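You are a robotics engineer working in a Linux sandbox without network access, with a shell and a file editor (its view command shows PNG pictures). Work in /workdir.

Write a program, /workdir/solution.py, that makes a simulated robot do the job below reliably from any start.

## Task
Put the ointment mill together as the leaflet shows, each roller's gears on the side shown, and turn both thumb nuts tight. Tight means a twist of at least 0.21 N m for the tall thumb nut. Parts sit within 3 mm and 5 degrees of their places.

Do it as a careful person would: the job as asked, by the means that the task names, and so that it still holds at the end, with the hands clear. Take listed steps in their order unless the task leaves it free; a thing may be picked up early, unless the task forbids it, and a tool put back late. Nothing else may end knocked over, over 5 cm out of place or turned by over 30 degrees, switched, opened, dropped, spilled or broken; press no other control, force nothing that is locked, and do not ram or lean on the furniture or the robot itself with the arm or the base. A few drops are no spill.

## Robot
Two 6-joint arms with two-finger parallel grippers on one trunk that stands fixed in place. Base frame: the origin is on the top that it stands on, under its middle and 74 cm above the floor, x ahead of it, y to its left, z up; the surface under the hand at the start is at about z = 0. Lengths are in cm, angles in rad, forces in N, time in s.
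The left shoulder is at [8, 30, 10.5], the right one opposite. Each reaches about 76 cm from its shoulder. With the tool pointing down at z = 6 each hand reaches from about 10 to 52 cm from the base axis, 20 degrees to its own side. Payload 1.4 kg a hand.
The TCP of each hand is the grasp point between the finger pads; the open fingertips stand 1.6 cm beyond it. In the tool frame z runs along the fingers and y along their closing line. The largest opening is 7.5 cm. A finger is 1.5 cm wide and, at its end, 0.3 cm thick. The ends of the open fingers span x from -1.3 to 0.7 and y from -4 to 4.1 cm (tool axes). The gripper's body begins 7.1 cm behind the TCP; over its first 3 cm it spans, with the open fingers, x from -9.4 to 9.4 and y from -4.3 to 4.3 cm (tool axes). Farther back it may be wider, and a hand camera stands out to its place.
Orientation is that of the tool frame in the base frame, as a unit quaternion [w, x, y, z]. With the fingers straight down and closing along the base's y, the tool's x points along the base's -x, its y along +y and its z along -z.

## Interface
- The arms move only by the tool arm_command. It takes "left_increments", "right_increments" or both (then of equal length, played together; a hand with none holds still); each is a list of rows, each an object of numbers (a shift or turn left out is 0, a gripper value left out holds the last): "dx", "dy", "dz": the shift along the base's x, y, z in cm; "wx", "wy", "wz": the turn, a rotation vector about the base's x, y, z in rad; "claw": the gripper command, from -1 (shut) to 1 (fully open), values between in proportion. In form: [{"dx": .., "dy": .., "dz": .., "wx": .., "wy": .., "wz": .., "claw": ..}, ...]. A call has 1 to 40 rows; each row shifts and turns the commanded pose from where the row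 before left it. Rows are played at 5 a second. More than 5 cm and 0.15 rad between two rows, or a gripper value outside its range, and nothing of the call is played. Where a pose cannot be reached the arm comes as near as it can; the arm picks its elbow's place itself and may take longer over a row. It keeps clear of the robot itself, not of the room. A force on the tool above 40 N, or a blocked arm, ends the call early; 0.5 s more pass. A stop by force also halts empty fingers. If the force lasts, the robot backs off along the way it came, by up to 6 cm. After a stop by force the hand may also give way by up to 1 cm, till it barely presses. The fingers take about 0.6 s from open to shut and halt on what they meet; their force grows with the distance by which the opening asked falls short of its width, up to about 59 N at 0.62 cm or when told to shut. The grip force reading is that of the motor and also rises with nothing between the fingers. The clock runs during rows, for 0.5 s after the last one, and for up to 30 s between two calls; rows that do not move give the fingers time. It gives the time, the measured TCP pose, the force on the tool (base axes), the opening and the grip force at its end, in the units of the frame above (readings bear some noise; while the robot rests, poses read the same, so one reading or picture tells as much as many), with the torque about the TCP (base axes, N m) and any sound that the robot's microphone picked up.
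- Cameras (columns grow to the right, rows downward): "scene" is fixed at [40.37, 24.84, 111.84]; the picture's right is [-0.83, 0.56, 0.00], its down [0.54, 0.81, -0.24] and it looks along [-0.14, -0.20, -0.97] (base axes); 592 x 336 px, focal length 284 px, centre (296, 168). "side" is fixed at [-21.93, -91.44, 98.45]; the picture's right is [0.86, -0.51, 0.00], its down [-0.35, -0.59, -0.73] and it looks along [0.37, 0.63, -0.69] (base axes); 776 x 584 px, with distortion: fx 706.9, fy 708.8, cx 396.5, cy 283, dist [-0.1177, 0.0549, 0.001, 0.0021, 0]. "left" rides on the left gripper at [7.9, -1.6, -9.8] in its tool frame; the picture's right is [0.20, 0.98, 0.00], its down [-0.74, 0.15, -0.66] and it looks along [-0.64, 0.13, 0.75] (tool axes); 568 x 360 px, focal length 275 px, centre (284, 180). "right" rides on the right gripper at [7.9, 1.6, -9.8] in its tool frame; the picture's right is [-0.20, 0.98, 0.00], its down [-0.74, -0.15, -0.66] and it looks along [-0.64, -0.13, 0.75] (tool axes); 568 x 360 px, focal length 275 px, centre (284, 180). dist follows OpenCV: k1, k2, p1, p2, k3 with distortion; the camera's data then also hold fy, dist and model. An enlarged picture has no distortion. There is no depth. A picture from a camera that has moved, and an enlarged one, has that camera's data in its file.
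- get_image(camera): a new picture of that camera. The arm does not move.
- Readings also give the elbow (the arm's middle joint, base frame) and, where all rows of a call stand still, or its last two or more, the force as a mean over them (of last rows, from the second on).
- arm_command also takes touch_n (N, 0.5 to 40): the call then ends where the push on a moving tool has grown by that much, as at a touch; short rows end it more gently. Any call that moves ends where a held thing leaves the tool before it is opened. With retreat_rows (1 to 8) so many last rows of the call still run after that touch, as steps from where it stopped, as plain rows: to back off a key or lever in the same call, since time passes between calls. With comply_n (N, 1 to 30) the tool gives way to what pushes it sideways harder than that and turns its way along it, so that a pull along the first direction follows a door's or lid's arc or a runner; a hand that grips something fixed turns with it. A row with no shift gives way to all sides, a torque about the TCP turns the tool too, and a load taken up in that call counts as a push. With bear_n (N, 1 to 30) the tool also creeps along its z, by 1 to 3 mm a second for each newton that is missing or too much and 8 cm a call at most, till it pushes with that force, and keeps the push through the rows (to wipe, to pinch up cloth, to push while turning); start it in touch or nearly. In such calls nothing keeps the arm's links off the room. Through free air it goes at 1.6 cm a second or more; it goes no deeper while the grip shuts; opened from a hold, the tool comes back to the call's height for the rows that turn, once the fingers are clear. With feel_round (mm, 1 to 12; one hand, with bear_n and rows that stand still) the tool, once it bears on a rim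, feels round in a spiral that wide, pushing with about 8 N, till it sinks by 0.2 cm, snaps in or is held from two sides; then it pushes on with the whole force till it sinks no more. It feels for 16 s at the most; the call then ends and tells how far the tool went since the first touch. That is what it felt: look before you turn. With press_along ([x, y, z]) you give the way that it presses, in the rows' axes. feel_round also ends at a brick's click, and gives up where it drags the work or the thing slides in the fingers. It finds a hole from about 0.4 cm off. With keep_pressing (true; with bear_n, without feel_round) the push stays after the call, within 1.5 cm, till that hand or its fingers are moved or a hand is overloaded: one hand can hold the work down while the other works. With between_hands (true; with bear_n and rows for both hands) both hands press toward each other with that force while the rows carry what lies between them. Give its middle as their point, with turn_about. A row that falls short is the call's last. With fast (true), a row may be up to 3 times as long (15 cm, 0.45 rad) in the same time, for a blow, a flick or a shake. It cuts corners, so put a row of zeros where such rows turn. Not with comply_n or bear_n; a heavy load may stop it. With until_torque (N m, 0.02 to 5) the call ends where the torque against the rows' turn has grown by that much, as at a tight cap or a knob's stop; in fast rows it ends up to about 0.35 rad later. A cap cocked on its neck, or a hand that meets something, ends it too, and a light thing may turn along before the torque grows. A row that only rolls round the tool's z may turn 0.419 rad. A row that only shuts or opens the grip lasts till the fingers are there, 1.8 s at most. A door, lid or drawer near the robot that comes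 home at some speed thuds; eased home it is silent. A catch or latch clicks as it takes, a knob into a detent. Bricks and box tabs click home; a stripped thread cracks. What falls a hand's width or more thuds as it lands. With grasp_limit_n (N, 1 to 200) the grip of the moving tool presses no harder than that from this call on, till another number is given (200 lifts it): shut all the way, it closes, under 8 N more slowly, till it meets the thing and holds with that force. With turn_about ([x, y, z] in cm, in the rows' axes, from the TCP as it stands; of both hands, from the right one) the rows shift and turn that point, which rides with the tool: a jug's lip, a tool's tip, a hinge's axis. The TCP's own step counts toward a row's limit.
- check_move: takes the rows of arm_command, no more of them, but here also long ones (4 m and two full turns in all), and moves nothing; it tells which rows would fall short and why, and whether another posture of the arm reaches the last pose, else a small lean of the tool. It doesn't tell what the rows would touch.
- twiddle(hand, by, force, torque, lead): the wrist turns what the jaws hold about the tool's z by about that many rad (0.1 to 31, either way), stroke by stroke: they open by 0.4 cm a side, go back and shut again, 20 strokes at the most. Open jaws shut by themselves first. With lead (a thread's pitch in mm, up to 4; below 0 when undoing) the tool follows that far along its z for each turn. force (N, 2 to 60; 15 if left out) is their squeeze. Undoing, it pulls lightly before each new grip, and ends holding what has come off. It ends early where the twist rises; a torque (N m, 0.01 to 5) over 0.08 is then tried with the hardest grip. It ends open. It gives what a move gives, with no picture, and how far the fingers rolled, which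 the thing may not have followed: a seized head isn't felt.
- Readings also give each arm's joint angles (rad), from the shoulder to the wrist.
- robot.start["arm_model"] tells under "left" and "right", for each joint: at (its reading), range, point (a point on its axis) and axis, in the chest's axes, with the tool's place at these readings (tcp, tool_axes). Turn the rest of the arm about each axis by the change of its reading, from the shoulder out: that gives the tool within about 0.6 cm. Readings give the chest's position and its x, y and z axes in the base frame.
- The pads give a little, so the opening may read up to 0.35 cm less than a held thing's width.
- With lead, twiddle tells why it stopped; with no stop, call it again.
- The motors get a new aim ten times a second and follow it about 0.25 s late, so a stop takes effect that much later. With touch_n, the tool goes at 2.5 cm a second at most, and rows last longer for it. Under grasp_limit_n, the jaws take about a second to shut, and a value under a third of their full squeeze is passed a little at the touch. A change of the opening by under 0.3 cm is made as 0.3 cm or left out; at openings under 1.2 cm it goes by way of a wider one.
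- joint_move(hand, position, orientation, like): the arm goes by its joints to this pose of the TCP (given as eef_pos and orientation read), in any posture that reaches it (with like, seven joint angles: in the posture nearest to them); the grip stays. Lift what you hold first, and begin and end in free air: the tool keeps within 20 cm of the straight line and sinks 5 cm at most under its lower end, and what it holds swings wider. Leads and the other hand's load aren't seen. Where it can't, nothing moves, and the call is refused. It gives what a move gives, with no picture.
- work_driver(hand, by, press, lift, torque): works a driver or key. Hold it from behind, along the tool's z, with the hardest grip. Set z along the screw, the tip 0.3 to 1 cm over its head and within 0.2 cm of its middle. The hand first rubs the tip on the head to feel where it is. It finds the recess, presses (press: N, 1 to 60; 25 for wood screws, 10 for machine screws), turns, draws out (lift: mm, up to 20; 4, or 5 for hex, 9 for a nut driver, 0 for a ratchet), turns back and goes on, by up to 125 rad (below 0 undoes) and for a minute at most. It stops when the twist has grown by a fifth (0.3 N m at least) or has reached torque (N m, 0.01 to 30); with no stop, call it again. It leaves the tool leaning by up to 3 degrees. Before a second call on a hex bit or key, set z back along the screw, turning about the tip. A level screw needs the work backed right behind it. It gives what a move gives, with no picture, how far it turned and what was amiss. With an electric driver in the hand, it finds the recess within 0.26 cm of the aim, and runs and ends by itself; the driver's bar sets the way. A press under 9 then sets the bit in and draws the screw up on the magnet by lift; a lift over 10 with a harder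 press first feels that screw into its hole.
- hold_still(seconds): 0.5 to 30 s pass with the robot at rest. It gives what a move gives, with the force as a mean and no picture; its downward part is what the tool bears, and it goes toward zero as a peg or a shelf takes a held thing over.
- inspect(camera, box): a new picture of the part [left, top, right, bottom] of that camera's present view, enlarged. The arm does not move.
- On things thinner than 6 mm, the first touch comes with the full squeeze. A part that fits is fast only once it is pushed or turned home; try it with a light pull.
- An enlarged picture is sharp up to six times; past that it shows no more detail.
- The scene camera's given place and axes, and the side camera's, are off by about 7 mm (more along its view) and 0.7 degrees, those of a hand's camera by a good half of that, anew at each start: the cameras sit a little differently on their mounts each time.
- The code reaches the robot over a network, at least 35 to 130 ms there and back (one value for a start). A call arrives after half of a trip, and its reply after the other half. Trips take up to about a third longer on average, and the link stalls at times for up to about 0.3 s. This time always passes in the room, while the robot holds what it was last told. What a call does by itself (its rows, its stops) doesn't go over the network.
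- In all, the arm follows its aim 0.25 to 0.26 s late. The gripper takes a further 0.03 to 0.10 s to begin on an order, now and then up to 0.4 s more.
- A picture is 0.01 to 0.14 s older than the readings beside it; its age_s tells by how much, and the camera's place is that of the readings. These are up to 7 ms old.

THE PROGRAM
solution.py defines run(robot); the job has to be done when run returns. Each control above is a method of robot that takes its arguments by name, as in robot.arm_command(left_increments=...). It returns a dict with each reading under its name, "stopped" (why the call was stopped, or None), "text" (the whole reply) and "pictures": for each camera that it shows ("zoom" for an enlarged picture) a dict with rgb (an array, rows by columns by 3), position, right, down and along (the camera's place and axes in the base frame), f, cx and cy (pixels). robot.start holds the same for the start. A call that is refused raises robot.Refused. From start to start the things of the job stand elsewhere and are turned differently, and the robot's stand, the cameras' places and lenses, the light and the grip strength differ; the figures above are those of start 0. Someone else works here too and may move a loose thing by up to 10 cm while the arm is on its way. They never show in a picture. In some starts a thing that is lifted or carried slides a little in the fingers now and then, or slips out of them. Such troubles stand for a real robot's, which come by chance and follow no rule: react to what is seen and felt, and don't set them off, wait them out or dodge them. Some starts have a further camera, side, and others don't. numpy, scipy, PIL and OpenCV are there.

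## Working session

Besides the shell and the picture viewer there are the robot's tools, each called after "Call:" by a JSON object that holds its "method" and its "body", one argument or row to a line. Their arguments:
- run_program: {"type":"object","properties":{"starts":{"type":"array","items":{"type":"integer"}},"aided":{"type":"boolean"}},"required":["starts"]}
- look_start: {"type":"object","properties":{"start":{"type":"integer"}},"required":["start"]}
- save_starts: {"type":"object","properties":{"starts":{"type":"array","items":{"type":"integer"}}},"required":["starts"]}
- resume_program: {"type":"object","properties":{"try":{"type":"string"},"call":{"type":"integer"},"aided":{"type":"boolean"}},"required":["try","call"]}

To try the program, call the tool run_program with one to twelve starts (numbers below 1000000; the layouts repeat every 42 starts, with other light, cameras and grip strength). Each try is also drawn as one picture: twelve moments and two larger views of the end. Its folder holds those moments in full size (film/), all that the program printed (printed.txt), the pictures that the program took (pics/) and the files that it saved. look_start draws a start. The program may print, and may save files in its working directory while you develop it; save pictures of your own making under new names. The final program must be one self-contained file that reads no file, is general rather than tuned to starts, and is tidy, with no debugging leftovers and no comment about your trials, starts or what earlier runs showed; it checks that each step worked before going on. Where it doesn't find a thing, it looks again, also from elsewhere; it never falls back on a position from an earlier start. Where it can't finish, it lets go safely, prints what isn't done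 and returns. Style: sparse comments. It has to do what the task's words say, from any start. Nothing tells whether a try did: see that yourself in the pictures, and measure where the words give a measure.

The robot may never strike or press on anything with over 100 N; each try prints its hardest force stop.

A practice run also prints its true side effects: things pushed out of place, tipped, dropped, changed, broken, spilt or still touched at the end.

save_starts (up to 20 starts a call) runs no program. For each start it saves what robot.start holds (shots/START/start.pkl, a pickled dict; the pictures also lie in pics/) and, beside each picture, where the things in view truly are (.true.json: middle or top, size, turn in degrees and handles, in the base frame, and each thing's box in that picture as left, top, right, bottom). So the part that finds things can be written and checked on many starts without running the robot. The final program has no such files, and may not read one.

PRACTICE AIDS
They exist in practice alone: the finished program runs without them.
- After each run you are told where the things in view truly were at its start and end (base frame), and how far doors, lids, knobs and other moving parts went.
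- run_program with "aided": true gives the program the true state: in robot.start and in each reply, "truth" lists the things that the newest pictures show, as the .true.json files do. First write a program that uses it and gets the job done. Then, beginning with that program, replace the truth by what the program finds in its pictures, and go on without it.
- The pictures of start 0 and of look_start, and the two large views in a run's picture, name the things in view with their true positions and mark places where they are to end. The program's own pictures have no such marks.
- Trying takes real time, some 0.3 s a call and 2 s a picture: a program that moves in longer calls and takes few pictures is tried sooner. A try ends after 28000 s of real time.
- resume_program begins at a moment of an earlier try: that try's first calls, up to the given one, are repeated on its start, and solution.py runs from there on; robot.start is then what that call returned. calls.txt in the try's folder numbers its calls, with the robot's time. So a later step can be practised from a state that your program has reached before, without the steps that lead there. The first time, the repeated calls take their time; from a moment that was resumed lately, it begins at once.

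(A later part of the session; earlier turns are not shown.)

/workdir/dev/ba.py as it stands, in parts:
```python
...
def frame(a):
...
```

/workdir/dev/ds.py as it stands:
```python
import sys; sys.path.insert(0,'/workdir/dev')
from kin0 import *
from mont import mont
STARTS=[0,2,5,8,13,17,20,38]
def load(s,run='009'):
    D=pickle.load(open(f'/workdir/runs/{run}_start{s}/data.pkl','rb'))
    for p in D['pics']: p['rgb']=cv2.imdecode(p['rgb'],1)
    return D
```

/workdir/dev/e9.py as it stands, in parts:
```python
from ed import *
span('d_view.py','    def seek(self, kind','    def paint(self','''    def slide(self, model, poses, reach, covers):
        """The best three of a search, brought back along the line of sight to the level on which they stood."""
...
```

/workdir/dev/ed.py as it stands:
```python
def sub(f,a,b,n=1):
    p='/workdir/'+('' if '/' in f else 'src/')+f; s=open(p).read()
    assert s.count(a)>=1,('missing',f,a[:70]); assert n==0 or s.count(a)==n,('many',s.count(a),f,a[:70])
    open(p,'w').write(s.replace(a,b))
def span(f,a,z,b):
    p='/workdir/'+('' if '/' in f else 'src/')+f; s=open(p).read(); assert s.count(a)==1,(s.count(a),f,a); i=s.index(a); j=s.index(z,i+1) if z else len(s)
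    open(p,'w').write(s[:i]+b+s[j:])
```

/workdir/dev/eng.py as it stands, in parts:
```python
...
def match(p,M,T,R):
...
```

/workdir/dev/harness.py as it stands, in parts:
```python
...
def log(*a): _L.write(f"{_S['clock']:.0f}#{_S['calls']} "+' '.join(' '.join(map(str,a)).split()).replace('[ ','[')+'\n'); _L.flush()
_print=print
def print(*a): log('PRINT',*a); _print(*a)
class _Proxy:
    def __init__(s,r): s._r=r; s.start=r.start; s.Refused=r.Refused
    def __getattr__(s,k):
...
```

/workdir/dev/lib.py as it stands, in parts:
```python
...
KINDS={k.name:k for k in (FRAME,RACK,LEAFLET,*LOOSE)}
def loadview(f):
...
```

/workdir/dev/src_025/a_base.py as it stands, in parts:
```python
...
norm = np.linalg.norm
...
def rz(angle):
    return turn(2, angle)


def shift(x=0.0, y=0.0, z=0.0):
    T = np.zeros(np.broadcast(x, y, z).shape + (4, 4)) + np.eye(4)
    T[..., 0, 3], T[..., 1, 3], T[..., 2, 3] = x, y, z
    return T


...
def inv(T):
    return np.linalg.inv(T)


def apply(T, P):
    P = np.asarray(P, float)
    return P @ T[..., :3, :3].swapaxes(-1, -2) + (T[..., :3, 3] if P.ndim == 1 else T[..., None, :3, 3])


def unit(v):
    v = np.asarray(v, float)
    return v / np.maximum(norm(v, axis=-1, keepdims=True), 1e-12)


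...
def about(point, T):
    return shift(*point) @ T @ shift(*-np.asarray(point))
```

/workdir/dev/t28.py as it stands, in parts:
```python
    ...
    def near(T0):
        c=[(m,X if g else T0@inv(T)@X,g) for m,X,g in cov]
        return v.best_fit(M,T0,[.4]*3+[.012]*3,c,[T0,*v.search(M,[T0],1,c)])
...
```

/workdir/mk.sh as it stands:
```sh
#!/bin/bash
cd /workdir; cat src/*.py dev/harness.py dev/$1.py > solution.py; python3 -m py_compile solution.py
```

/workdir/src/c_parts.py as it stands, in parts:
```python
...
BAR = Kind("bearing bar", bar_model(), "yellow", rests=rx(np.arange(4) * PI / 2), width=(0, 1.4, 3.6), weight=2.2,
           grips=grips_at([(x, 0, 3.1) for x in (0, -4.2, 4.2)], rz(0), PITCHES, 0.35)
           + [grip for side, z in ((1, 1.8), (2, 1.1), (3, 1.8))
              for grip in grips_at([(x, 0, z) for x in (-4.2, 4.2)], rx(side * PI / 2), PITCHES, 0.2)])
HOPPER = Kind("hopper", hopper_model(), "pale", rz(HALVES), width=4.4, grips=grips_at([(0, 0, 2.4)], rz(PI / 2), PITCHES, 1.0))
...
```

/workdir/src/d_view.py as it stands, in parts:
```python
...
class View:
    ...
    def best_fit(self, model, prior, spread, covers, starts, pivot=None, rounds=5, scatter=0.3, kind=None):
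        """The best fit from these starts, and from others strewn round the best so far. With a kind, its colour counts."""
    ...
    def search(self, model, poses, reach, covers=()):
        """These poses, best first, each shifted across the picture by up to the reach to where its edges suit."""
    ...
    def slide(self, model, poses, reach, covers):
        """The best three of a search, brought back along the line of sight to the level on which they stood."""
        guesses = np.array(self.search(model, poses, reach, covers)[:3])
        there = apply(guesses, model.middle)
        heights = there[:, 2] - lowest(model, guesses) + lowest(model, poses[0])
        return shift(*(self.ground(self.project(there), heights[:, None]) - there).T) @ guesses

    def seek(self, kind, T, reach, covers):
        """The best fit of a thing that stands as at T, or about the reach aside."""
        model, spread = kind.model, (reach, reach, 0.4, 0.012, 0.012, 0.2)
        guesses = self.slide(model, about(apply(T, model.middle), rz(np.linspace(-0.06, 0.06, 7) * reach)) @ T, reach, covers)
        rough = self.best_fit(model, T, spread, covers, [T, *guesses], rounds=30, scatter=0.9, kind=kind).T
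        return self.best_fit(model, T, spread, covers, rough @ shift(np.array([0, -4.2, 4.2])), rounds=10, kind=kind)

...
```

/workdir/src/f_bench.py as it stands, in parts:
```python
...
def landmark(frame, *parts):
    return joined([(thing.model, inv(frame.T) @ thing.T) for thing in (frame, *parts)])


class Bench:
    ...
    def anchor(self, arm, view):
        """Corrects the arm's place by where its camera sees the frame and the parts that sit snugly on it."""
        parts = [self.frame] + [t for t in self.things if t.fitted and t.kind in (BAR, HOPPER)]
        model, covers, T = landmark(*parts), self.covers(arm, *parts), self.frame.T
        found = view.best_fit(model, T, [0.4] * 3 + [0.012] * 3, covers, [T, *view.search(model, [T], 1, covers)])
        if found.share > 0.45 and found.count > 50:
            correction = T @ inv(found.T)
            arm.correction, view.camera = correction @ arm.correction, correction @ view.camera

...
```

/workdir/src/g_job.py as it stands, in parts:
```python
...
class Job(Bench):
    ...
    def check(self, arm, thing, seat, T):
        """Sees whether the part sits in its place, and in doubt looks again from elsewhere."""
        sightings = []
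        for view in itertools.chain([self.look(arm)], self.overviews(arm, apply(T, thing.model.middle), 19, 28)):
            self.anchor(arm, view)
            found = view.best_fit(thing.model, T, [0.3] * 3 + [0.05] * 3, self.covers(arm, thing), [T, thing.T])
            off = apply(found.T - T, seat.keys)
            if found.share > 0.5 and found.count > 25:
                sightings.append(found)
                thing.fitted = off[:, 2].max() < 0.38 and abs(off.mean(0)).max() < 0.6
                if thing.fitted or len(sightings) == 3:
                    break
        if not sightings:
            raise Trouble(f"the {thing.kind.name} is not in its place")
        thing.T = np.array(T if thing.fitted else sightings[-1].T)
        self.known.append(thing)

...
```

```bash
cd /workdir/dev && cat ed.py && cat > /tmp/e.py <<'E'
from ed import *
sub('f_bench','''        parts = [self.frame] + [t for t in self.things if t.fitted and t.kind in (BAR, HOPPER)]
        model, covers, T = landmark(*parts), self.covers(arm, *parts), self.frame.T
        found = view.best_fit(model, T, [0.4] * 3 + [0.012] * 3, covers, [T, *view.search(model, [T], 1, covers)])
        if found.share > 0.45 and found.count > 50:
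''','''        def near(guess):
            moved = [(other, at if growth else guess @ inv(T) @ at, growth) for other, at, growth in covers]
            return view.best_fit(model, guess, [0.4] * 3 + [0.012] * 3, moved, [guess, *view.search(model, [guess], 1, moved)])

        parts = [self.frame] + [t for t in self.things if t.fitted and t.kind in (BAR, HOPPER)]
        model, covers, T = landmark(*parts), self.covers(arm, *parts), self.frame.T
        found = near(T)
        if found.share < 0.68:
            depths = shift(*np.outer(unit(apply(T, model.middle) - view.eye), np.linspace(-2.4, 2.4, 9))) @ T
            rivals = [match for match in map(near, view.search(model, depths, 3, covers)) if match.count > 80]
            found = max([found, *rivals], key=lambda match: match.share + 0.07 * (match is found))
        if found.share > 0.57 and found.count > 50:
''')
sub('g_job','if found.share > 0.5 and found.count > 25:','if found.share > 0.57 and found.count > 25:')
E
cp /tmp/e.py e_.py && python3 e_.py; ls t2[0-3].py; head -30 t22.py
```

```text
def sub(f,a,b,n=1):
    p='/workdir/'+('' if '/' in f else 'src/')+f; s=open(p).read()
    assert s.count(a)>=1,('missing',f,a[:70]); assert n==0 or s.count(a)==n,('many',s.count(a),f,a[:70])
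    open(p,'w').write(s.replace(a,b))
def span(f,a,z,b):
    p='/workdir/'+('' if '/' in f else 'src/')+f; s=open(p).read(); assert s.count(a)==1,(s.count(a),f,a); i=s.index(a); j=s.index(z,i+1) if z else len(s)
    open(p,'w').write(s[:i]+b+s[j:])
t20.py
t21.py
t22.py
t23.py
import pickle,numpy as np,sys
for k in ('nut','bar'):
    for e in pickle.load(open(f'/workdir/dev/riv_{k}.pkl','rb')):
        R=np.array(e['rows']); ok=abs(R[:,0]-e['tilt'])<12
        ed=(R[:,1]-.4)*R[:,2]; pa=R[:,3]-.4*R[:,4]
        wrong=np.flatnonzero(~ok); g=np.flatnonzero(ok)
        if not len(g): print('none',e['f'][-16:]); continue
        g=g[0] if ok[0] else g[np.argmax(ed[g])]; w=wrong[np.argmax((ed+.25*pa)[wrong])]
        w=wrong[np.argmax(R[wrong,1])]
        if R[g,1]>R[w,1]+.15 and R[g,1]>.72: continue
        print(k,e['f'][-16:-4].replace('_start','/'),'exp-ok' if ok[0] else 'EXP-WRONG',int(e['tilt']),f'right s{R[g,1]:.2f} e{ed[g]:.0f} p{pa[g]:.0f} d{R[g,5]:.1f}| wrong t{R[w,0]:.0f} s{R[w,1]:.2f} e{ed[w]:.0f} p{pa[w]:.0f}')Traceback (most recent call last):
  File "/workdir/dev/e_.py", line 2, in <module>
    sub('f_bench','''        parts = [self.frame] + [t for t in self.things if t.fitted and t.kind in (BAR, HOPPER)]
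    ~~~^^^^^^^^^^^^^^^^^^^^^^^^^^^^^^^^^^^^^^^^^^^^^^^^^^^^^^^^^^^^^^^^^^^^^^^^^^^^^^^^^^^^^^^^^^^^^^^^^^^^^^^^^^^^^
            model, covers, T = landmark(*parts), self.covers(arm, *parts), self.frame.T
            ^^^^^^^^^^^^^^^^^^^^^^^^^^^^^^^^^^^^^^^^^^^^^^^^^^^^^^^^^^^^^^^^^^^^^^^^^^^
    ...<13 lines>...
            if found.share > 0.57 and found.count > 50:
            ^^^^^^^^^^^^^^^^^^^^^^^^^^^^^^^^^^^^^^^^^^^
    ''')
    ^^^^
  File "/workdir/dev/ed.py", line 2, in sub
    p='/workdir/'+('' if '/' in f else 'src/')+f; s=open(p).read()
                                                    ~~~~^^^
FileNotFoundError: [Errno 2] No such file or directory: '/workdir/src/f_bench'
```

```bash
cd /workdir/dev && sed -i "s/'f_bench'/'f_bench.py'/; s/'g_job'/'g_job.py'/" e_.py && python3 e_.py; cat > t29.py <<'E'
exec(open('/workdir/dev/lib.py').read())
R=np.random.default_rng(1); out=[]
def seek(self,kind,T,reach,covers,z,levels):
    model, spread = kind.model, (reach, reach, z, 0.012, 0.012, 0.2)
    turned=about(apply(T, model.middle), rz(np.linspace(-0.06, 0.06, 7) * reach)) @ T
    guesses = np.vstack([self.slide(model, shift(z=l)@turned, reach, covers)[:2 if len(levels)>1 else 3] for l in levels])
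    rough = self.best_fit(model, T, spread, covers, [T, *guesses], rounds=30, scatter=0.9, kind=kind).T
    return self.best_fit(model, T, spread, covers, rough @ shift(np.array([0, -4.2, 4.2])), rounds=10, kind=kind)
import re
fs=[]
for d in sorted(glob.glob(f'/workdir/runs/{sys.argv[1]}')):
    L=open(d+'/log.txt').read()
    fs+=[f'{d}/v{int(m):03d}.pkl' for m in re.findall(r'MOVE.*?fit v(\d+)',L,re.S)]
R.shuffle(fs)
for f in fs[int(sys.argv[3])::2][:int(sys.argv[2])]:
    v=loadview(f); a=v.d['fits'][1]
    if a['share']<.6: continue
    K=KINDS[a['name']]; T=shift(*R.normal(0,(.8,.8,.8)))@about(a['T'][:3,3],rz(R.normal(0,.04)))@a['T']; row=[(T-a['T'])[2,3]]
    for z,l in ((.4,[0]),(.8,[0]),(.8,[0,-1,1])):
        t0=time.process_time(); m=seek(v,K,T,3,a['covers'],z,l); row+=[m.share-a['share'],norm(apply(m.T-a['T'],K.model.middle)),time.process_time()-t0]
    out.append(row)
X=np.array(out)
for k in (1,4,7): print(k,'ok',(X[:,k+1]<.5).mean(),(X[:,k+1]<1).mean(),'share loss',np.percentile(X[:,k],[3,10,50]),'t',X[:,k+2].mean().round(1),len(X))
E
export OMP_NUM_THREADS=1 OPENBLAS_NUM_THREADS=1; (timeout 550 python3 t29.py '027*' 60 0 > /tmp/o1 &  timeout 550 python3 t29.py '027*' 60 1 > /tmp/o2; wait); cat /tmp/o1 /tmp/o2
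```

```text
1 ok 0.8813559322033898 0.9322033898305084 share loss [-0.2  -0.02  0.  ] t 0.6 59
4 ok 0.9322033898305084 0.9830508474576272 share loss [-0.1  -0.01  0.  ] t 0.6 59
7 ok 0.9322033898305084 0.9830508474576272 share loss [-0.03 -0.01  0.  ] t 0.7 59
1 ok 0.8070175438596491 0.8596491228070176 share loss [-0.17 -0.07 -0.  ] t 0.6 57
4 ok 0.8596491228070176 0.8947368421052632 share loss [-0.19 -0.04 -0.  ] t 0.6 57
7 ok 0.8947368421052632 0.9473684210526315 share loss [-0.06 -0.02  0.  ] t 0.7 57
```

```bash
cd /workdir/dev && cat > e_.py <<'E'
from ed import *
span('d_view.py','''        model, spread = kind.model, (reach, reach, 0.4''','''        rough = self.best_fit(model, T, spread, covers, [T, *guesses], rounds=30''','''        model, spread = kind.model, (reach, reach, np.clip(0.27 * reach, 0.4, 0.8), 0.012, 0.012, 0.2)
        turned = about(apply(T, model.middle), rz(np.linspace(-0.06, 0.06, 7) * reach)) @ T
        guesses = np.vstack([self.slide(model, shift(z=level * reach) @ turned, reach, covers) for level in (0, -0.3, 0.3)])
''')
sub('d_view.py','"""The best three of a search, brought','"""The best two of a search, brought')
sub('d_view.py','np.array(self.search(model, poses, reach, covers)[:3])','np.array(self.search(model, poses, reach, covers)[:2])')
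E
python3 e_.py; cd ..; ./mk.sh x2; python3 -c "
for s in (199,200,201,202,203,204,205,207,208,209,176,180): print(s,s%42,end='; ')"
```

```text
199 31; 200 32; 201 33; 202 34; 203 35; 204 36; 205 37; 207 39; 208 40; 209 41; 176 8; 180 12; 
```

Call:
{"method": "run_program", "body": {
  "starts": [199,200,201,202,203,204,205,207,208,209,176,180],
  "aided": true
}}

```text
start 199: the program ran to its end; ended at 1726 s after 887 calls; force stops 0; side effects: none; picture: runs/029_start199/film.png
truly, at the start (base frame, cm): drip pan middle [16.8, -1.3, 0.9], turned 96.0 degrees; outlet chute middle [62.2, -11.1, 3.3], turned 26.0 degrees; feed hopper middle [35.6, -21.6, 1.9], turned 168.0 degrees; bearing bar middle [23.0, -12.3, 1.8], turned 64.0 degrees; bearing bar middle [34.2, -38.4, 1.8], turned 85.0 degrees; red geared roller middle [29.9, 43.3, 3.9], turned -8.0 degrees; yellow geared roller middle [30.0, 50.9, 3.9], turned -8.0 degrees; green geared roller middle [28.0, 36.0, 3.9], turned -8.0 degrees; tall thumb nut middle [42.6, 55.0, 1.5], turned -174.0 degrees; tall thumb nut middle [32.6, 65.6, 1.5], turned -103.0 degrees; roller draining rack middle [29.3, 45.8, 2.3], turned -8.0 degrees; batch label box middle [69.9, -43.0, 2.5], turned -102.0 degrees; ointment mill frame middle [30.4, 15.0, 7.2], turned -90.0 degrees; leaflet middle [56.9, 26.6, 13.3], turned -88.0 degrees
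truly, at the end (base frame, cm): drip pan middle [32.9, 14.8, 3.9], turned 90.0 degrees; outlet chute middle [23.6, 15.0, 6.3], turned -90.0 degrees; feed hopper middle [35.0, 15.0, 12.6], turned -90.0 degrees; bearing bar middle [32.9, 8.8, 10.9], turned -89.0 degrees; bearing bar middle [33.0, 21.3, 10.9], turned -90.0 degrees; red geared roller middle [37.2, 14.2, 8.5], turned -90.0 degrees; yellow geared roller middle [33.0, 15.1, 8.5], turned -90.0 degrees; green geared roller middle [28.6, 15.0, 8.5], turned -90.0 degrees; tall thumb nut middle [35.0, 21.3, 14.6], turned 112.0 degrees; tall thumb nut middle [35.0, 8.8, 14.6], turned 145.0 degrees; roller draining rack middle [29.3, 45.8, 2.3], turned -8.0 degrees

start 200: the program ran to its end; ended at 1652 s after 868 calls; force stops 0; side effects: none; picture: runs/029_start200/film.png
truly, at the start (base frame, cm): drip pan middle [24.8, -19.5, 0.9], turned -97.0 degrees; outlet chute middle [48.4, -1.4, 3.3], turned 72.0 degrees; feed hopper middle [19.6, -35.9, 1.9], turned 73.0 degrees; bearing bar middle [39.3, -21.2, 1.8], turned -33.0 degrees; bearing bar middle [44.3, -43.8, 1.8], turned -73.0 degrees; red geared roller middle [43.4, 27.7, 3.9], turned 5.0 degrees; yellow geared roller middle [41.8, 35.1, 3.9], turned 5.0 degrees; green geared roller middle [43.2, 20.2, 3.9], turned 5.0 degrees; tall thumb nut middle [20.7, 40.2, 1.5], turned 79.0 degrees; tall thumb nut middle [27.8, 21.7, 1.5], turned 0.0 degrees; roller draining rack middle [42.3, 30.1, 2.3], turned 5.0 degrees; ointment mill frame middle [30.4, 5.0, 7.2], turned -90.0 degrees; leaflet middle [65.2, 5.3, 13.3], turned -89.0 degrees; batch label box middle [69.9, -53.0, 2.5], turned -102.0 degrees
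truly, at the end (base frame, cm): drip pan middle [32.8, 4.8, 3.9], turned -89.0 degrees; outlet chute middle [23.5, 5.1, 6.3], turned -90.0 degrees; feed hopper middle [34.9, 5.0, 12.6], turned -90.0 degrees; bearing bar middle [32.9, -1.3, 10.9], turned -89.0 degrees; bearing bar middle [32.9, 11.2, 10.9], turned -90.0 degrees; red geared roller middle [37.1, 4.0, 8.5], turned -90.0 degrees; yellow geared roller middle [32.9, 4.9, 8.5], turned -90.0 degrees; green geared roller middle [28.7, 4.9, 8.5], turned -90.0 degrees; tall thumb nut middle [35.0, 11.3, 14.6], turned 58.0 degrees; tall thumb nut middle [35.0, -1.2, 14.6], turned 11.0 degrees

start 201: the program ran to its end; ended at 1769 s after 923 calls; force stops 0; side effects: none; picture: runs/029_start201/film.png
truly, at the start (base frame, cm): drip pan middle [26.2, -6.4, 0.9], turned -91.0 degrees; outlet chute middle [41.9, -13.4, 3.3], turned -145.0 degrees; feed hopper middle [29.1, -26.5, 1.9], turned -95.0 degrees; bearing bar middle [11.4, -11.4, 1.8], turned -65.0 degrees; bearing bar middle [59.6, -17.7, 1.8], turned 110.0 degrees; red geared roller middle [30.6, 38.8, 3.9], turned 2.0 degrees; yellow geared roller middle [29.4, 46.2, 3.9], turned 2.0 degrees; green geared roller middle [30.0, 31.2, 3.9], turned 2.0 degrees; tall thumb nut middle [56.7, 59.4, 1.5], turned 47.0 degrees; tall thumb nut middle [38.9, 58.5, 1.5], turned -154.0 degrees; roller draining rack middle [29.6, 41.2, 2.3], turned 2.0 degrees; batch label box middle [64.9, -43.0, 2.5], turned -102.0 degrees; ointment mill frame middle [25.4, 15.0, 7.2], turned -90.0 degrees
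truly, at the end (base frame, cm): drip pan middle [27.9, 15.2, 3.9], turned -90.0 degrees; outlet chute middle [18.6, 15.1, 6.3], turned -90.0 degrees; feed hopper middle [30.0, 15.0, 12.6], turned -90.0 degrees; bearing bar middle [28.0, 21.3, 10.9], turned -90.0 degrees; bearing bar middle [27.9, 8.7, 10.9], turned -90.0 degrees; red geared roller middle [32.2, 14.1, 8.5], turned -90.0 degrees; yellow geared roller middle [28.0, 15.0, 8.5], turned -90.0 degrees; green geared roller middle [23.8, 15.0, 8.5], turned -90.0 degrees; tall thumb nut middle [30.0, 21.3, 14.6], turned -40.0 degrees; tall thumb nut middle [30.0, 8.8, 14.6], turned 110.0 degrees; roller draining rack middle [29.6, 41.2, 2.3], turned 2.0 degrees

start 202: the program ran to its end; ended at 2204 s after 1054 calls; force stops 0; side effects: none; picture: runs/029_start202/film.png
truly, at the start (base frame, cm): drip pan middle [14.7, -2.5, 0.9], turned 170.0 degrees; outlet chute middle [40.4, -8.0, 3.3], turned 4.0 degrees; feed hopper middle [27.6, -24.3, 1.9], turned 126.0 degrees; bearing bar middle [37.3, -21.2, 1.8], turned 175.0 degrees; bearing bar middle [47.9, -25.7, 1.8], turned -91.0 degrees; red geared roller middle [37.0, 37.4, 3.9], turned 17.0 degrees; yellow geared roller middle [33.9, 44.3, 3.9], turned 17.0 degrees; green geared roller middle [38.4, 29.9, 3.9], turned 17.0 degrees; tall thumb nut middle [13.8, 52.9, 1.5], turned 108.0 degrees; tall thumb nut middle [22.7, 57.3, 1.5], turned -32.0 degrees; roller draining rack middle [35.4, 39.4, 2.3], turned 17.0 degrees; ointment mill frame middle [30.4, 15.0, 7.2], turned -90.0 degrees; leaflet middle [64.0, 14.3, 13.3], turned -92.0 degrees; batch label box middle [69.9, -43.0, 2.5], turned -102.0 degrees
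truly, at the end (base frame, cm): drip pan middle [32.8, 15.0, 3.9], turned 89.0 degrees; outlet chute middle [23.5, 15.0, 6.3], turned -90.0 degrees; feed hopper middle [35.0, 14.9, 12.6], turned -90.0 degrees; bearing bar middle [32.9, 8.8, 10.9], turned -90.0 degrees; bearing bar middle [33.0, 21.3, 10.9], turned -90.0 degrees; red geared roller middle [37.0, 14.0, 8.5], turned -90.0 degrees; yellow geared roller middle [32.9, 14.9, 8.5], turned -90.0 degrees; green geared roller middle [28.7, 14.9, 8.5], turned -90.0 degrees; tall thumb nut middle [35.0, 8.7, 14.6], turned 105.0 degrees; tall thumb nut middle [35.0, 21.2, 14.6], turned -128.0 degrees

start 203: the program ran to its end; ended at 1630 s after 862 calls; force stops 0; side effects: none; picture: runs/029_start203/film.png
truly, at the start (base frame, cm): drip pan middle [28.8, -3.5, 0.9], turned 151.0 degrees; outlet chute middle [44.6, -13.0, 3.3], turned 110.0 degrees; feed hopper middle [24.7, -23.0, 1.9], turned -173.0 degrees; bearing bar middle [42.4, -34.2, 1.8], turned 154.0 degrees; bearing bar middle [27.4, -33.4, 1.8], turned -39.0 degrees; red geared roller middle [42.8, 43.7, 3.9], turned 16.0 degrees; yellow geared roller middle [39.9, 50.7, 3.9], turned 16.0 degrees; green geared roller middle [43.9, 36.2, 3.9], turned 16.0 degrees; tall thumb nut middle [45.9, 17.6, 1.5], turned -121.0 degrees; tall thumb nut middle [23.8, 42.6, 1.5], turned 69.0 degrees; roller draining rack middle [41.3, 45.8, 2.3], turned 16.0 degrees; batch label box middle [69.9, -43.0, 2.5], turned -102.0 degrees; ointment mill frame middle [30.4, 15.0, 7.2], turned -90.0 degrees
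truly, at the end (base frame, cm): drip pan middle [32.9, 14.8, 3.9], turned 90.0 degrees; outlet chute middle [23.6, 15.1, 6.3], turned -90.0 degrees; feed hopper middle [35.0, 15.0, 12.6], turned -90.0 degrees; bearing bar middle [32.9, 8.7, 10.9], turned -90.0 degrees; bearing bar middle [32.9, 21.2, 10.9], turned -90.0 degrees; red geared roller middle [37.1, 14.1, 8.5], turned -90.0 degrees; yellow geared roller middle [32.9, 15.1, 8.5], turned -90.0 degrees; green geared roller middle [28.6, 15.0, 8.5], turned -90.0 degrees; tall thumb nut middle [35.0, 8.7, 14.6], turned -115.0 degrees; tall thumb nut middle [35.0, 21.2, 14.6], turned -76.0 degrees

start 204: the program ran to its end; ended at 1690 s after 857 calls; force stops 0; side effects: none; picture: runs/029_start204/film.png
truly, at the start (base frame, cm): drip pan middle [55.9, -18.8, 0.9], turned 169.0 degrees; outlet chute middle [41.3, -5.4, 3.3], turned -100.0 degrees; feed hopper middle [36.7, -39.4, 1.9], turned 110.0 degrees; bearing bar middle [26.1, -17.1, 1.8], turned -120.0 degrees; bearing bar middle [50.5, -36.9, 1.8], turned -39.0 degrees; red geared roller middle [26.4, 35.4, 3.9], turned 29.0 degrees; yellow geared roller middle [21.9, 41.5, 3.9], turned 29.0 degrees; green geared roller middle [29.2, 28.4, 3.9], turned 29.0 degrees; tall thumb nut middle [42.8, 23.5, 1.5], turned 1.0 degrees; tall thumb nut middle [33.5, 62.9, 1.5], turned -157.0 degrees; roller draining rack middle [24.4, 37.1, 2.3], turned 29.0 degrees; ointment mill frame middle [25.4, 10.0, 7.2], turned -90.0 degrees; leaflet middle [60.4, 11.2, 13.3], turned -88.0 degrees; batch label box middle [64.9, -48.0, 2.5], turned -102.0 degrees
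truly, at the end (base frame, cm): drip pan middle [27.8, 10.2, 3.9], turned -89.0 degrees; outlet chute middle [18.6, 10.0, 6.3], turned -90.0 degrees; feed hopper middle [29.9, 9.9, 12.6], turned -90.0 degrees; bearing bar middle [27.9, 3.7, 10.9], turned -90.0 degrees; bearing bar middle [28.0, 16.2, 10.9], turned -90.0 degrees; red geared roller middle [32.0, 9.1, 8.5], turned -90.0 degrees; yellow geared roller middle [28.0, 10.1, 8.5], turned -90.0 degrees; green geared roller middle [23.7, 10.1, 8.5], turned -90.0 degrees; tall thumb nut middle [30.0, 16.3, 14.6], turned -50.0 degrees; tall thumb nut middle [30.0, 3.8, 14.6], turned 90.0 degrees; roller draining rack middle [24.4, 37.2, 2.3], turned 29.0 degrees

start 205: the program ran to its end; ended at 1766 s after 916 calls; force stops 0; side effects: none; picture: runs/029_start205/film.png
truly, at the start (base frame, cm): drip pan middle [22.3, -8.8, 0.9], turned 97.0 degrees; outlet chute middle [42.7, -11.5, 3.3], turned -94.0 degrees; feed hopper middle [24.6, -23.5, 1.9], turned 48.0 degrees; bearing bar middle [27.6, 0.1, 1.8], turned 83.0 degrees; bearing bar middle [61.3, -24.3, 1.8], turned -155.0 degrees; red geared roller middle [38.9, 45.1, 3.9], turned -24.0 degrees; yellow geared roller middle [41.0, 52.4, 3.9], turned -24.0 degrees; green geared roller middle [35.0, 38.6, 3.9], turned -24.0 degrees; tall thumb nut middle [22.9, 41.0, 1.5], turned 147.0 degrees; tall thumb nut middle [43.1, 28.9, 1.5], turned -145.0 degrees; roller draining rack middle [39.0, 47.7, 2.3], turned -24.0 degrees; batch label box middle [69.9, -43.0, 2.5], turned -102.0 degrees; ointment mill frame middle [30.4, 15.0, 7.2], turned -90.0 degrees; leaflet middle [61.6, 5.7, 13.3], turned -93.0 degrees
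truly, at the end (base frame, cm): drip pan middle [32.9, 14.9, 3.9], turned 90.0 degrees; outlet chute middle [23.6, 15.0, 6.3], turned -90.0 degrees; feed hopper middle [35.1, 15.1, 12.6], turned 90.0 degrees; bearing bar middle [33.0, 8.7, 10.9], turned -90.0 degrees; bearing bar middle [32.9, 21.2, 10.9], turned -90.0 degrees; red geared roller middle [37.2, 14.0, 8.5], turned -90.0 degrees; yellow geared roller middle [32.9, 15.0, 8.5], turned -90.0 degrees; green geared roller middle [28.8, 14.9, 8.5], turned -90.0 degrees; tall thumb nut middle [35.0, 8.7, 14.6], turned -36.0 degrees; tall thumb nut middle [35.0, 21.2, 14.6], turned 179.0 degrees

start 207: the program ran to its end; ended at 1965 s after 1062 calls; force stops 0; side effects: none; picture: runs/029_start207/film.png
truly, at the start (base frame, cm): drip pan middle [23.7, -10.9, 0.9], turned -47.0 degrees; outlet chute middle [59.0, -15.2, 3.3], turned 142.0 degrees; feed hopper middle [24.1, -34.0, 1.9], turned 79.0 degrees; bearing bar middle [39.9, -13.3, 1.8], turned -163.0 degrees; bearing bar middle [46.6, -33.5, 1.8], turned -46.0 degrees; red geared roller middle [34.0, 36.5, 3.9], turned 0.0 degrees; yellow geared roller middle [33.1, 44.0, 3.9], turned 0.0 degrees; green geared roller middle [33.1, 29.0, 3.9], turned 0.0 degrees; tall thumb nut middle [46.4, 30.3, 1.5], turned -106.0 degrees; tall thumb nut middle [20.8, 53.2, 1.5], turned 41.0 degrees; roller draining rack middle [33.1, 38.9, 2.3], turned 0.0 degrees; ointment mill frame middle [30.4, 15.0, 7.2], turned -90.0 degrees; leaflet middle [64.9, 15.5, 13.3], turned -92.0 degrees; batch label box middle [69.9, -43.0, 2.5], turned -102.0 degrees
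truly, at the end (base frame, cm): drip pan middle [32.9, 15.2, 3.9], turned -90.0 degrees; outlet chute middle [23.6, 15.0, 6.3], turned -90.0 degrees; feed hopper middle [34.9, 15.0, 12.6], turned 90.0 degrees; bearing bar middle [32.9, 8.8, 10.9], turned -90.0 degrees; bearing bar middle [32.9, 21.3, 10.9], turned -90.0 degrees; red geared roller middle [37.0, 14.2, 8.5], turned -90.0 degrees; yellow geared roller middle [33.0, 15.1, 8.5], turned -90.0 degrees; green geared roller middle [28.7, 14.9, 8.5], turned -90.0 degrees; tall thumb nut middle [35.0, 21.3, 14.6], turned -141.0 degrees; tall thumb nut middle [35.0, 8.8, 14.6], turned -77.0 degrees

start 208: the program ran to its end; ended at 1652 s after 865 calls; force stops 0; side effects: none; picture: runs/029_start208/film.png
truly, at the start (base frame, cm): drip pan middle [18.2, -20.1, 0.9], turned -8.0 degrees; outlet chute middle [41.9, -9.2, 3.3], turned -119.0 degrees; feed hopper middle [38.7, -36.0, 1.9], turned 52.0 degrees; bearing bar middle [59.2, -20.8, 1.8], turned -34.0 degrees; bearing bar middle [27.8, -1.7, 1.8], turned 115.0 degrees; red geared roller middle [41.8, 41.2, 3.9], turned -4.0 degrees; yellow geared roller middle [41.4, 48.7, 3.9], turned -4.0 degrees; green geared roller middle [40.4, 33.8, 3.9], turned -4.0 degrees; tall thumb nut middle [44.8, 65.9, 1.5], turned -41.0 degrees; tall thumb nut middle [27.0, 33.9, 1.5], turned -12.0 degrees; roller draining rack middle [41.0, 43.7, 2.3], turned -4.0 degrees; ointment mill frame middle [30.4, 15.0, 7.2], turned -90.0 degrees; leaflet middle [62.8, 10.0, 13.3], turned -87.0 degrees; batch label box middle [69.9, -43.0, 2.5], turned -102.0 degrees
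truly, at the end (base frame, cm): drip pan middle [32.9, 15.2, 3.9], turned 90.0 degrees; outlet chute middle [23.6, 14.9, 6.3], turned -90.0 degrees; feed hopper middle [35.0, 15.1, 12.6], turned 90.0 degrees; bearing bar middle [32.9, 8.7, 10.9], turned -90.0 degrees; bearing bar middle [32.9, 21.2, 10.9], turned -90.0 degrees; red geared roller middle [37.2, 14.1, 8.5], turned -90.0 degrees; yellow geared roller middle [33.0, 15.0, 8.5], turned -90.0 degrees; green geared roller middle [28.8, 14.9, 8.5], turned -90.0 degrees; tall thumb nut middle [35.0, 21.2, 14.6], turned -147.0 degrees; tall thumb nut middle [35.0, 8.7, 14.6], turned -37.0 degrees

start 209: the program ran to its end; ended at 1683 s after 883 calls; force stops 0; side effects: none; picture: runs/029_start209/film.png
truly, at the start (base frame, cm): drip pan middle [23.1, -25.6, 0.9], turned 112.0 degrees; outlet chute middle [47.2, -19.8, 3.3], turned 16.0 degrees; feed hopper middle [43.4, -38.0, 1.9], turned -104.0 degrees; bearing bar middle [31.8, -49.1, 1.8], turned -32.0 degrees; bearing bar middle [63.3, -38.7, 1.8], turned 39.0 degrees; red geared roller middle [33.5, 19.9, 3.9], turned 24.0 degrees; yellow geared roller middle [29.6, 26.3, 3.9], turned 24.0 degrees; green geared roller middle [35.7, 12.7, 3.9], turned 24.0 degrees; tall thumb nut middle [43.5, 44.9, 1.5], turned 176.0 degrees; tall thumb nut middle [49.6, 21.3, 1.5], turned -58.0 degrees; roller draining rack middle [31.7, 21.7, 2.3], turned 24.0 degrees; ointment mill frame middle [30.4, -5.0, 7.2], turned -90.0 degrees; leaflet middle [66.3, -5.0, 13.3], turned -90.0 degrees; cream base tub middle [69.9, 55.0, 7.0], turned -78.0 degrees
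truly, at the end (base frame, cm): drip pan middle [32.7, -5.0, 3.9], turned -88.0 degrees; outlet chute middle [23.6, -5.1, 6.3], turned -90.0 degrees; feed hopper middle [34.9, -4.9, 12.6], turned -90.0 degrees; bearing bar middle [32.9, 1.3, 10.9], turned -90.0 degrees; bearing bar middle [32.9, -11.3, 10.9], turned -90.0 degrees; red geared roller middle [37.0, -5.9, 8.5], turned -90.0 degrees; yellow geared roller middle [32.9, -5.0, 8.5], turned -90.0 degrees; green geared roller middle [28.7, -5.1, 8.5], turned -90.0 degrees; tall thumb nut middle [35.0, -11.3, 14.6], turned 75.0 degrees; tall thumb nut middle [35.0, 1.2, 14.6], turned -114.0 degrees

start 176: the program ran to its end; ended at 2223 s after 1208 calls; force stops 0; side effects: none; picture: runs/029_start176/film.png
truly, at the start (base frame, cm): drip pan middle [14.5, -8.0, 0.9], turned -75.0 degrees; outlet chute middle [47.2, -10.7, 3.3], turned -75.0 degrees; feed hopper middle [24.9, -30.3, 1.9], turned 46.0 degrees; bearing bar middle [58.5, -34.8, 1.8], turned -129.0 degrees; bearing bar middle [40.2, -27.3, 1.8], turned -128.0 degrees; red geared roller middle [34.2, 33.7, 3.9], turned -1.0 degrees; yellow geared roller middle [33.3, 41.2, 3.9], turned -1.0 degrees; green geared roller middle [33.2, 26.2, 3.9], turned -1.0 degrees; tall thumb nut middle [58.8, 40.3, 1.5], turned 29.0 degrees; tall thumb nut middle [45.0, 48.2, 1.5], turned 179.0 degrees; roller draining rack middle [33.3, 36.2, 2.3], turned -1.0 degrees; batch label box middle [69.9, -48.0, 2.5], turned -102.0 degrees; ointment mill frame middle [30.4, 10.0, 7.2], turned -90.0 degrees
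truly, at the end (base frame, cm): drip pan middle [32.9, 10.2, 3.9], turned -90.0 degrees; outlet chute middle [23.6, 10.0, 6.3], turned -90.0 degrees; feed hopper middle [34.9, 10.0, 12.6], turned 90.0 degrees; bearing bar middle [32.9, 3.7, 10.9], turned -90.0 degrees; bearing bar middle [32.8, 16.3, 10.9], turned -90.0 degrees; red geared roller middle [37.0, 9.2, 8.5], turned -90.0 degrees; yellow geared roller middle [32.9, 10.0, 8.5], turned -90.0 degrees; green geared roller middle [28.7, 10.0, 8.5], turned -90.0 degrees; tall thumb nut middle [35.0, 3.7, 14.6], turned -56.0 degrees; tall thumb nut middle [35.0, 16.2, 14.6], turned 112.0 degrees

start 180: the program ran to its end; ended at 1691 s after 925 calls; force stops 0; side effects: none; picture: runs/029_start180/film.png
truly, at the start (base frame, cm): drip pan middle [17.5, -12.4, 0.9], turned -169.0 degrees; outlet chute middle [40.9, -14.1, 3.3], turned 157.0 degrees; feed hopper middle [37.5, -33.9, 1.9], turned -125.0 degrees; bearing bar middle [46.8, -40.5, 1.8], turned -1.0 degrees; bearing bar middle [54.1, -18.1, 1.8], turned 180.0 degrees; red geared roller middle [34.7, 35.2, 3.9], turned -8.0 degrees; yellow geared roller middle [34.9, 42.7, 3.9], turned -8.0 degrees; green geared roller middle [32.7, 27.9, 3.9], turned -8.0 degrees; tall thumb nut middle [29.9, 20.8, 1.5], turned -86.0 degrees; tall thumb nut middle [45.4, 14.5, 1.5], turned 134.0 degrees; roller draining rack middle [34.1, 37.7, 2.3], turned -8.0 degrees; ointment mill frame middle [30.4, 5.0, 7.2], turned -90.0 degrees; leaflet middle [66.3, 5.0, 13.3], turned -90.0 degrees; batch label box middle [69.9, -53.0, 2.5], turned -102.0 degrees
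truly, at the end (base frame, cm): drip pan middle [32.7, 5.0, 3.9], turned -88.0 degrees; outlet chute middle [23.5, 4.9, 6.3], turned -90.0 degrees; feed hopper middle [35.1, 5.0, 12.6], turned -90.0 degrees; bearing bar middle [33.0, -1.2, 10.9], turned -90.0 degrees; bearing bar middle [33.0, 11.2, 10.9], turned -90.0 degrees; red geared roller middle [37.1, 4.1, 8.5], turned -90.0 degrees; yellow geared roller middle [32.9, 5.0, 8.5], turned -90.0 degrees; green geared roller middle [28.6, 5.1, 8.5], turned -90.0 degrees; tall thumb nut middle [35.0, 11.3, 14.6], turned -76.0 degrees; tall thumb nut middle [35.0, -1.2, 14.6], turned 149.0 degrees
```

```bash
cd /workdir && ./tr 29; for s in 199 200 201 202 203 204 205 207 208 209 176 180; do echo -n "$s: "; grep TWIST runs/029_start$s/log.txt | awk '{printf "%s", ($3=="True")? "T(" $5 ")":"."}'; echo; done; grep -h "END cpu" runs/029_start*/log.txt | tr '\n' ';'
```

```text
176: 228 KEY right hand out of reach, approached as far as the arm can row 2 (ro;229 the right arm stopped: right hand out of reach, approached as far as th;274 KEY right hand out of reach, approached as far as the arm can row 2 (ro;274 the right arm stopped: right hand out of reach, approached as far as th;
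180: 
199: 
200: 
201: 821 the hopper is not where it was seen;1251 STOPPED stopped in row 20 (left hand): the held thing left the tool; t;1251 the left arm stopped: stopped in row 20 (left hand): the held thing le;
202: 1327 KEY heard thud;2x 1327 the fingers missed the thumb nut;2x 1436 the thumb nut is not where it was seen;
203: 
204: 
205: 1666 the chute is not where it was seen;
207: 764 CHECK hopper False;1749 STOPPED stopped in row 16 (left hand): the held thing left the tool; t;1750 the left arm stopped: stopped in row 16 (left hand): the held thing le;
208: 
209: 
199: ................T(0.5)T(0.55).................T(0.5)T(0.56)
200: ................T(0.62)T(0.67)...................T(0.61)T(0.7)
201: ..................T(0.51)T(0.54)................T(0.48)T(0.53)
202: ................T(0.48)T(0.51).................T(0.48)T(0.53)
203: ................T(0.51)T(0.55)................T(0.49)T(0.53)
204: .................T(0.48)T(0.55)................T(0.49)T(0.52)
205: ................T(0.48)T(0.48)..................T(0.74)T(0.67)
207: ...............T(0.48)T(0.55)................T(0.49)T(0.65)
208: ...............T(0.82)T(0.69)................T(0.55)T(0.65)
209: .................T(0.53)T(0.49)...............T(0.49)T(0.52)
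176: ...............T(0.52)T(0.57).................T(0.5)T(0.58)
180: ...............T(0.55)T(0.66).................T(0.52)T(0.63)
2222#1208 END cpu 263 rss 230;1691#925 END cpu 202 rss 219;1726#887 END cpu 196 rss 530;1652#868 END cpu 183 rss 219;1769#923 END cpu 203 rss 453;2204#1054 END cpu 308 rss 418;1630#862 END cpu 188 rss 371;1690#857 END cpu 209 rss 500;1766#916 END cpu 218 rss 557;1965#1062 END cpu 221 rss 455;1652#865 END cpu 164 rss 223;1683#883 END cpu 205 rss 526;
```

View /workdir/runs/029_start209/film.png

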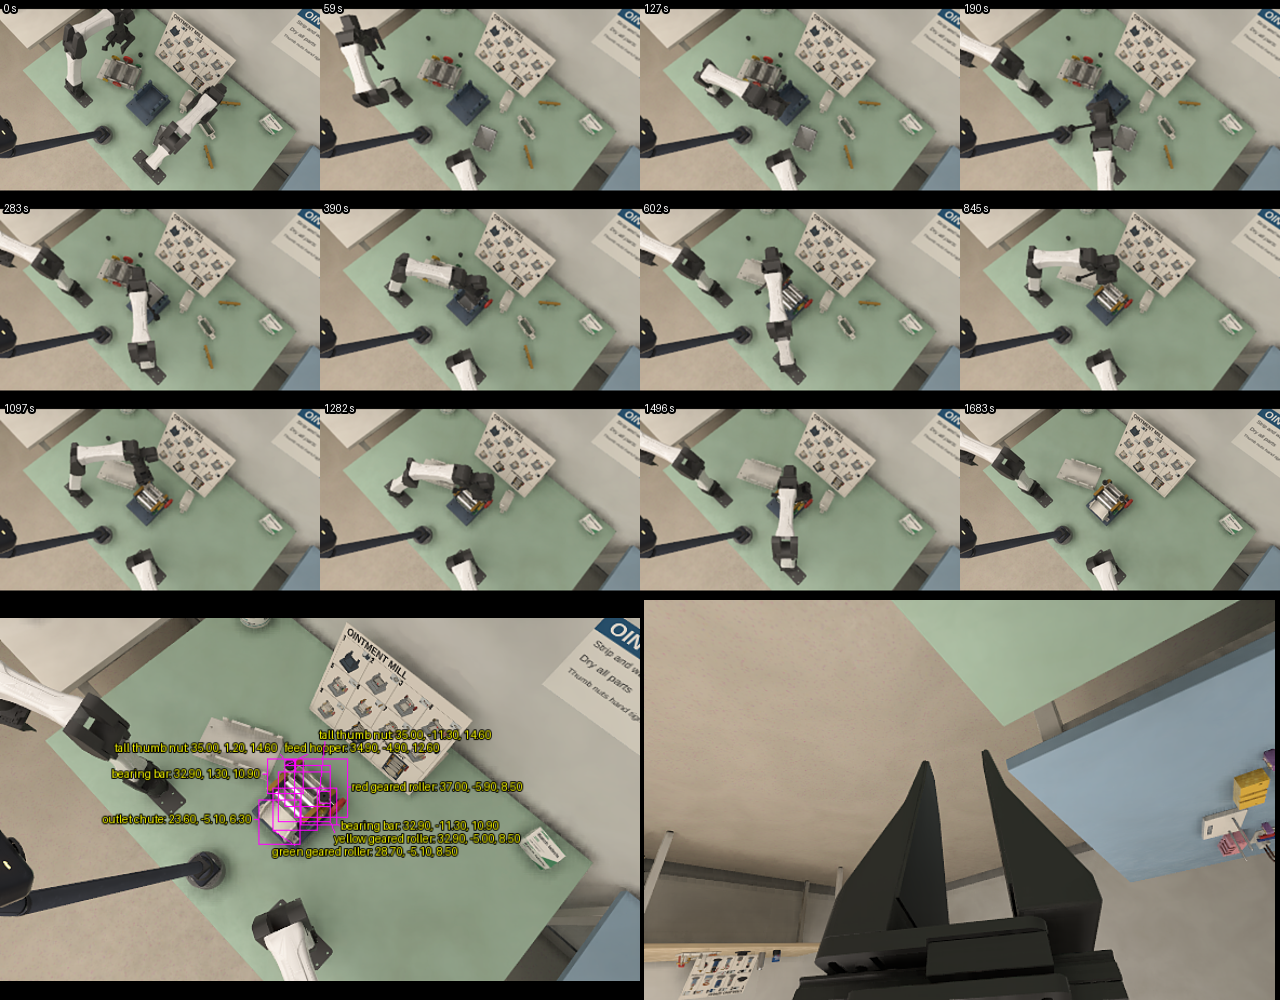

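```bash
cd /workdir && W=150 ./lg 29 176 '^1[6-9][0-9]#' 'grips' | ./fl | head -48; grep -m1 "KEY right" runs/029_start176/log.txt
```

```text
169 follow r 22 [26.2 0.8 24.6] w 7.51
170 fit v13 frame q81 n878 [0.13 0.01 0.23] [10 -4 -8]
179 follow r 21 [20.2 7.1 23.5] w 7.51
180 fit v14 frame q81 n827 [0.4 0.13 -0. ] [9 1 -1]
189 follow r 21 [33.7 5.1 22.4] w 7.51
190 fit v15 frame q85 n866 [0.05 -0.02 0. ] [2 -2 -2]
199 follow r 21 [31. -0.1 22.9] w 7.51
200 fit v16 frame q79 n946 [0.25 0.07 -0.19] [0 8 3]
206 follow r 14 [23.5 0.1 20.5] w 7.51
208 fit v17 frame q85 n768 [0.13 0.07 0.22] [-2 -1 -12]
208 fit v18 ? q54 n908 [-0.02 0.01 0.09] [0 1 0]
208 calib [31. 2. 10. 13. -17. 1.] [-0.09 0.2 0.27 4.35 -6.99 0.44]
208 calib [10. 3. 0. -31. 22. 34.] [-0.22 -0.09 -0.79 -4.05 -0.84 -0.46]
208 frame[0.2 0.5]1 leaflet@[65. 10.1]3 rack[0.1 0.5]1 red g[0.1 0.5]1 yellow[0.2 0.5]1 green[0.1 0.5]1 drip pan[-0.1 1.1]1 chute[0.3 0.5]0 hopper[
210 CHECKPOINT 0 cpu 42
210 MOVE drip pan right grip [-5.9 -1.6 2.1] [0. 0.34 -0.94] from [14.4 -6.9 -0. ] tilt 0 to [33. 10.5 3. ] 1.0 fit_in
220 follow r 27 [9.2 -11.2 7.1] w 7.51
221 claw (np.float64(3.93),) 3.91 [0.02 0. -0. ]
222 fit v19 drip pan q69 n196 p99 [0.51 -1.04 0.21] [7 0 -2]
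225 follow r 3 [9.6 -11.4 5.2] w 3.91
226 fit v20 drip pan q68 n193 p100 [-0.01 0.01 0.03] [-2 5 0]
228 KEY right hand out of reach, approached as far as the arm can row 2 (row 2: the arm would meet the robot's body; short by 0.9 cm and 0.0 rad)
229 TROUBLE the right arm stopped: right hand out of reach, approached as far as the arm can
230 claw (5.41,) 5.4 [0. 0. 0.]
232 follow r 4 [9.7 -11.9 8.2] w 5.4
244 follow r 47 [-4.3 -53.5 25.2] w 5.4
245 FRAMEFIT [-0. -0. -0. -0. 0. -0.01] 0.7888444218535731
245 FRAMEFIT [-0. 0.05 0. -0. -0. 0. ] 0.7441936384531886
245 identify v21 6s missing [] frame[0.2 0.5]1 leaflet@[65. 10.1]3 rack[0.1 0.5]1 red g[0.1 0.5]1 yellow[0.2 0.5]1 green[0.1 0.5]1 drip pan[-0.2 1.
245 MOVE drip pan right grip [-5.9 -1.6 2.1] [0. 0.34 -0.94] from [14.3 -7. -0. ] tilt 0 to [33. 10.5 3. ] 1.0 fit_in
265 follow r 48 [9.3 -11. 7.1] w 5.4
267 claw (np.float64(3.93),) 3.91 [0.01 0. -0. ]
268 fit v22 drip pan q70 n196 p99 [0.56 -1.05 0.26] [5 6 11]
271 follow r 3 [9.8 -11.4 5.1] w 3.91
272 fit v23 drip pan q66 n193 p100 [-0.02 -0.03 0.02] [-1 4 -1]
274 KEY right hand out of reach, approached as far as the arm can row 2 (row 2: the arm would meet the robot's body; short by 0.8 cm and 0.0 rad)
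274 TROUBLE the right arm stopped: right hand out of reach, approached as far as the arm can
276 claw (5.41,) 5.4 [0.01 0. 0. ]
278 follow r 4 [9.9 -11.7 8.1] w 5.4
289 follow r 48 [-4.4 -53.5 25.2] w 5.4
290 FRAMEFIT [-0. -0. -0. -0. 0. -0.01] 0.7867951210890822
290 FRAMEFIT [-0. 0.06 0. -0. -0. 0. ] 0.7397654945380253
290 identify v24 6s missing [] frame[0.2 0.5]1 leaflet@[65. 10.1]3 rack[0.1 0.5]1 red g[0.1 0.5]1 yellow[0.2 0.5]1 green[0.1 0.5]1 drip pan[-0.1 1
304 follow l 32 [49.7 30.8 25.3] w 7.51
312 follow r 32 [50.3 -29. 25.4] w 5.4
313 FRAMEFIT [-0. -0. -0. 0. 0. -0.01] 0.7896210282817318
313 FRAMEFIT [-0. 0.06 0. -0. -0. 0. ] 0.7402400779972341
313 identify v25 6s missing [] frame[0.2 0.5]1 leaflet@[65. 10.1]3 rack[0.1 0.5]1 red g[0.1 0.5]1 yellow[0.2 0.5]1 green[0.1 0.5]1 drip pan[0.1 0.
228#76 KEY right hand out of reach, approached as far as the arm can row 2 (row 2: the arm would meet the robot's body; short by 0.9 cm and 0.0 rad)
```

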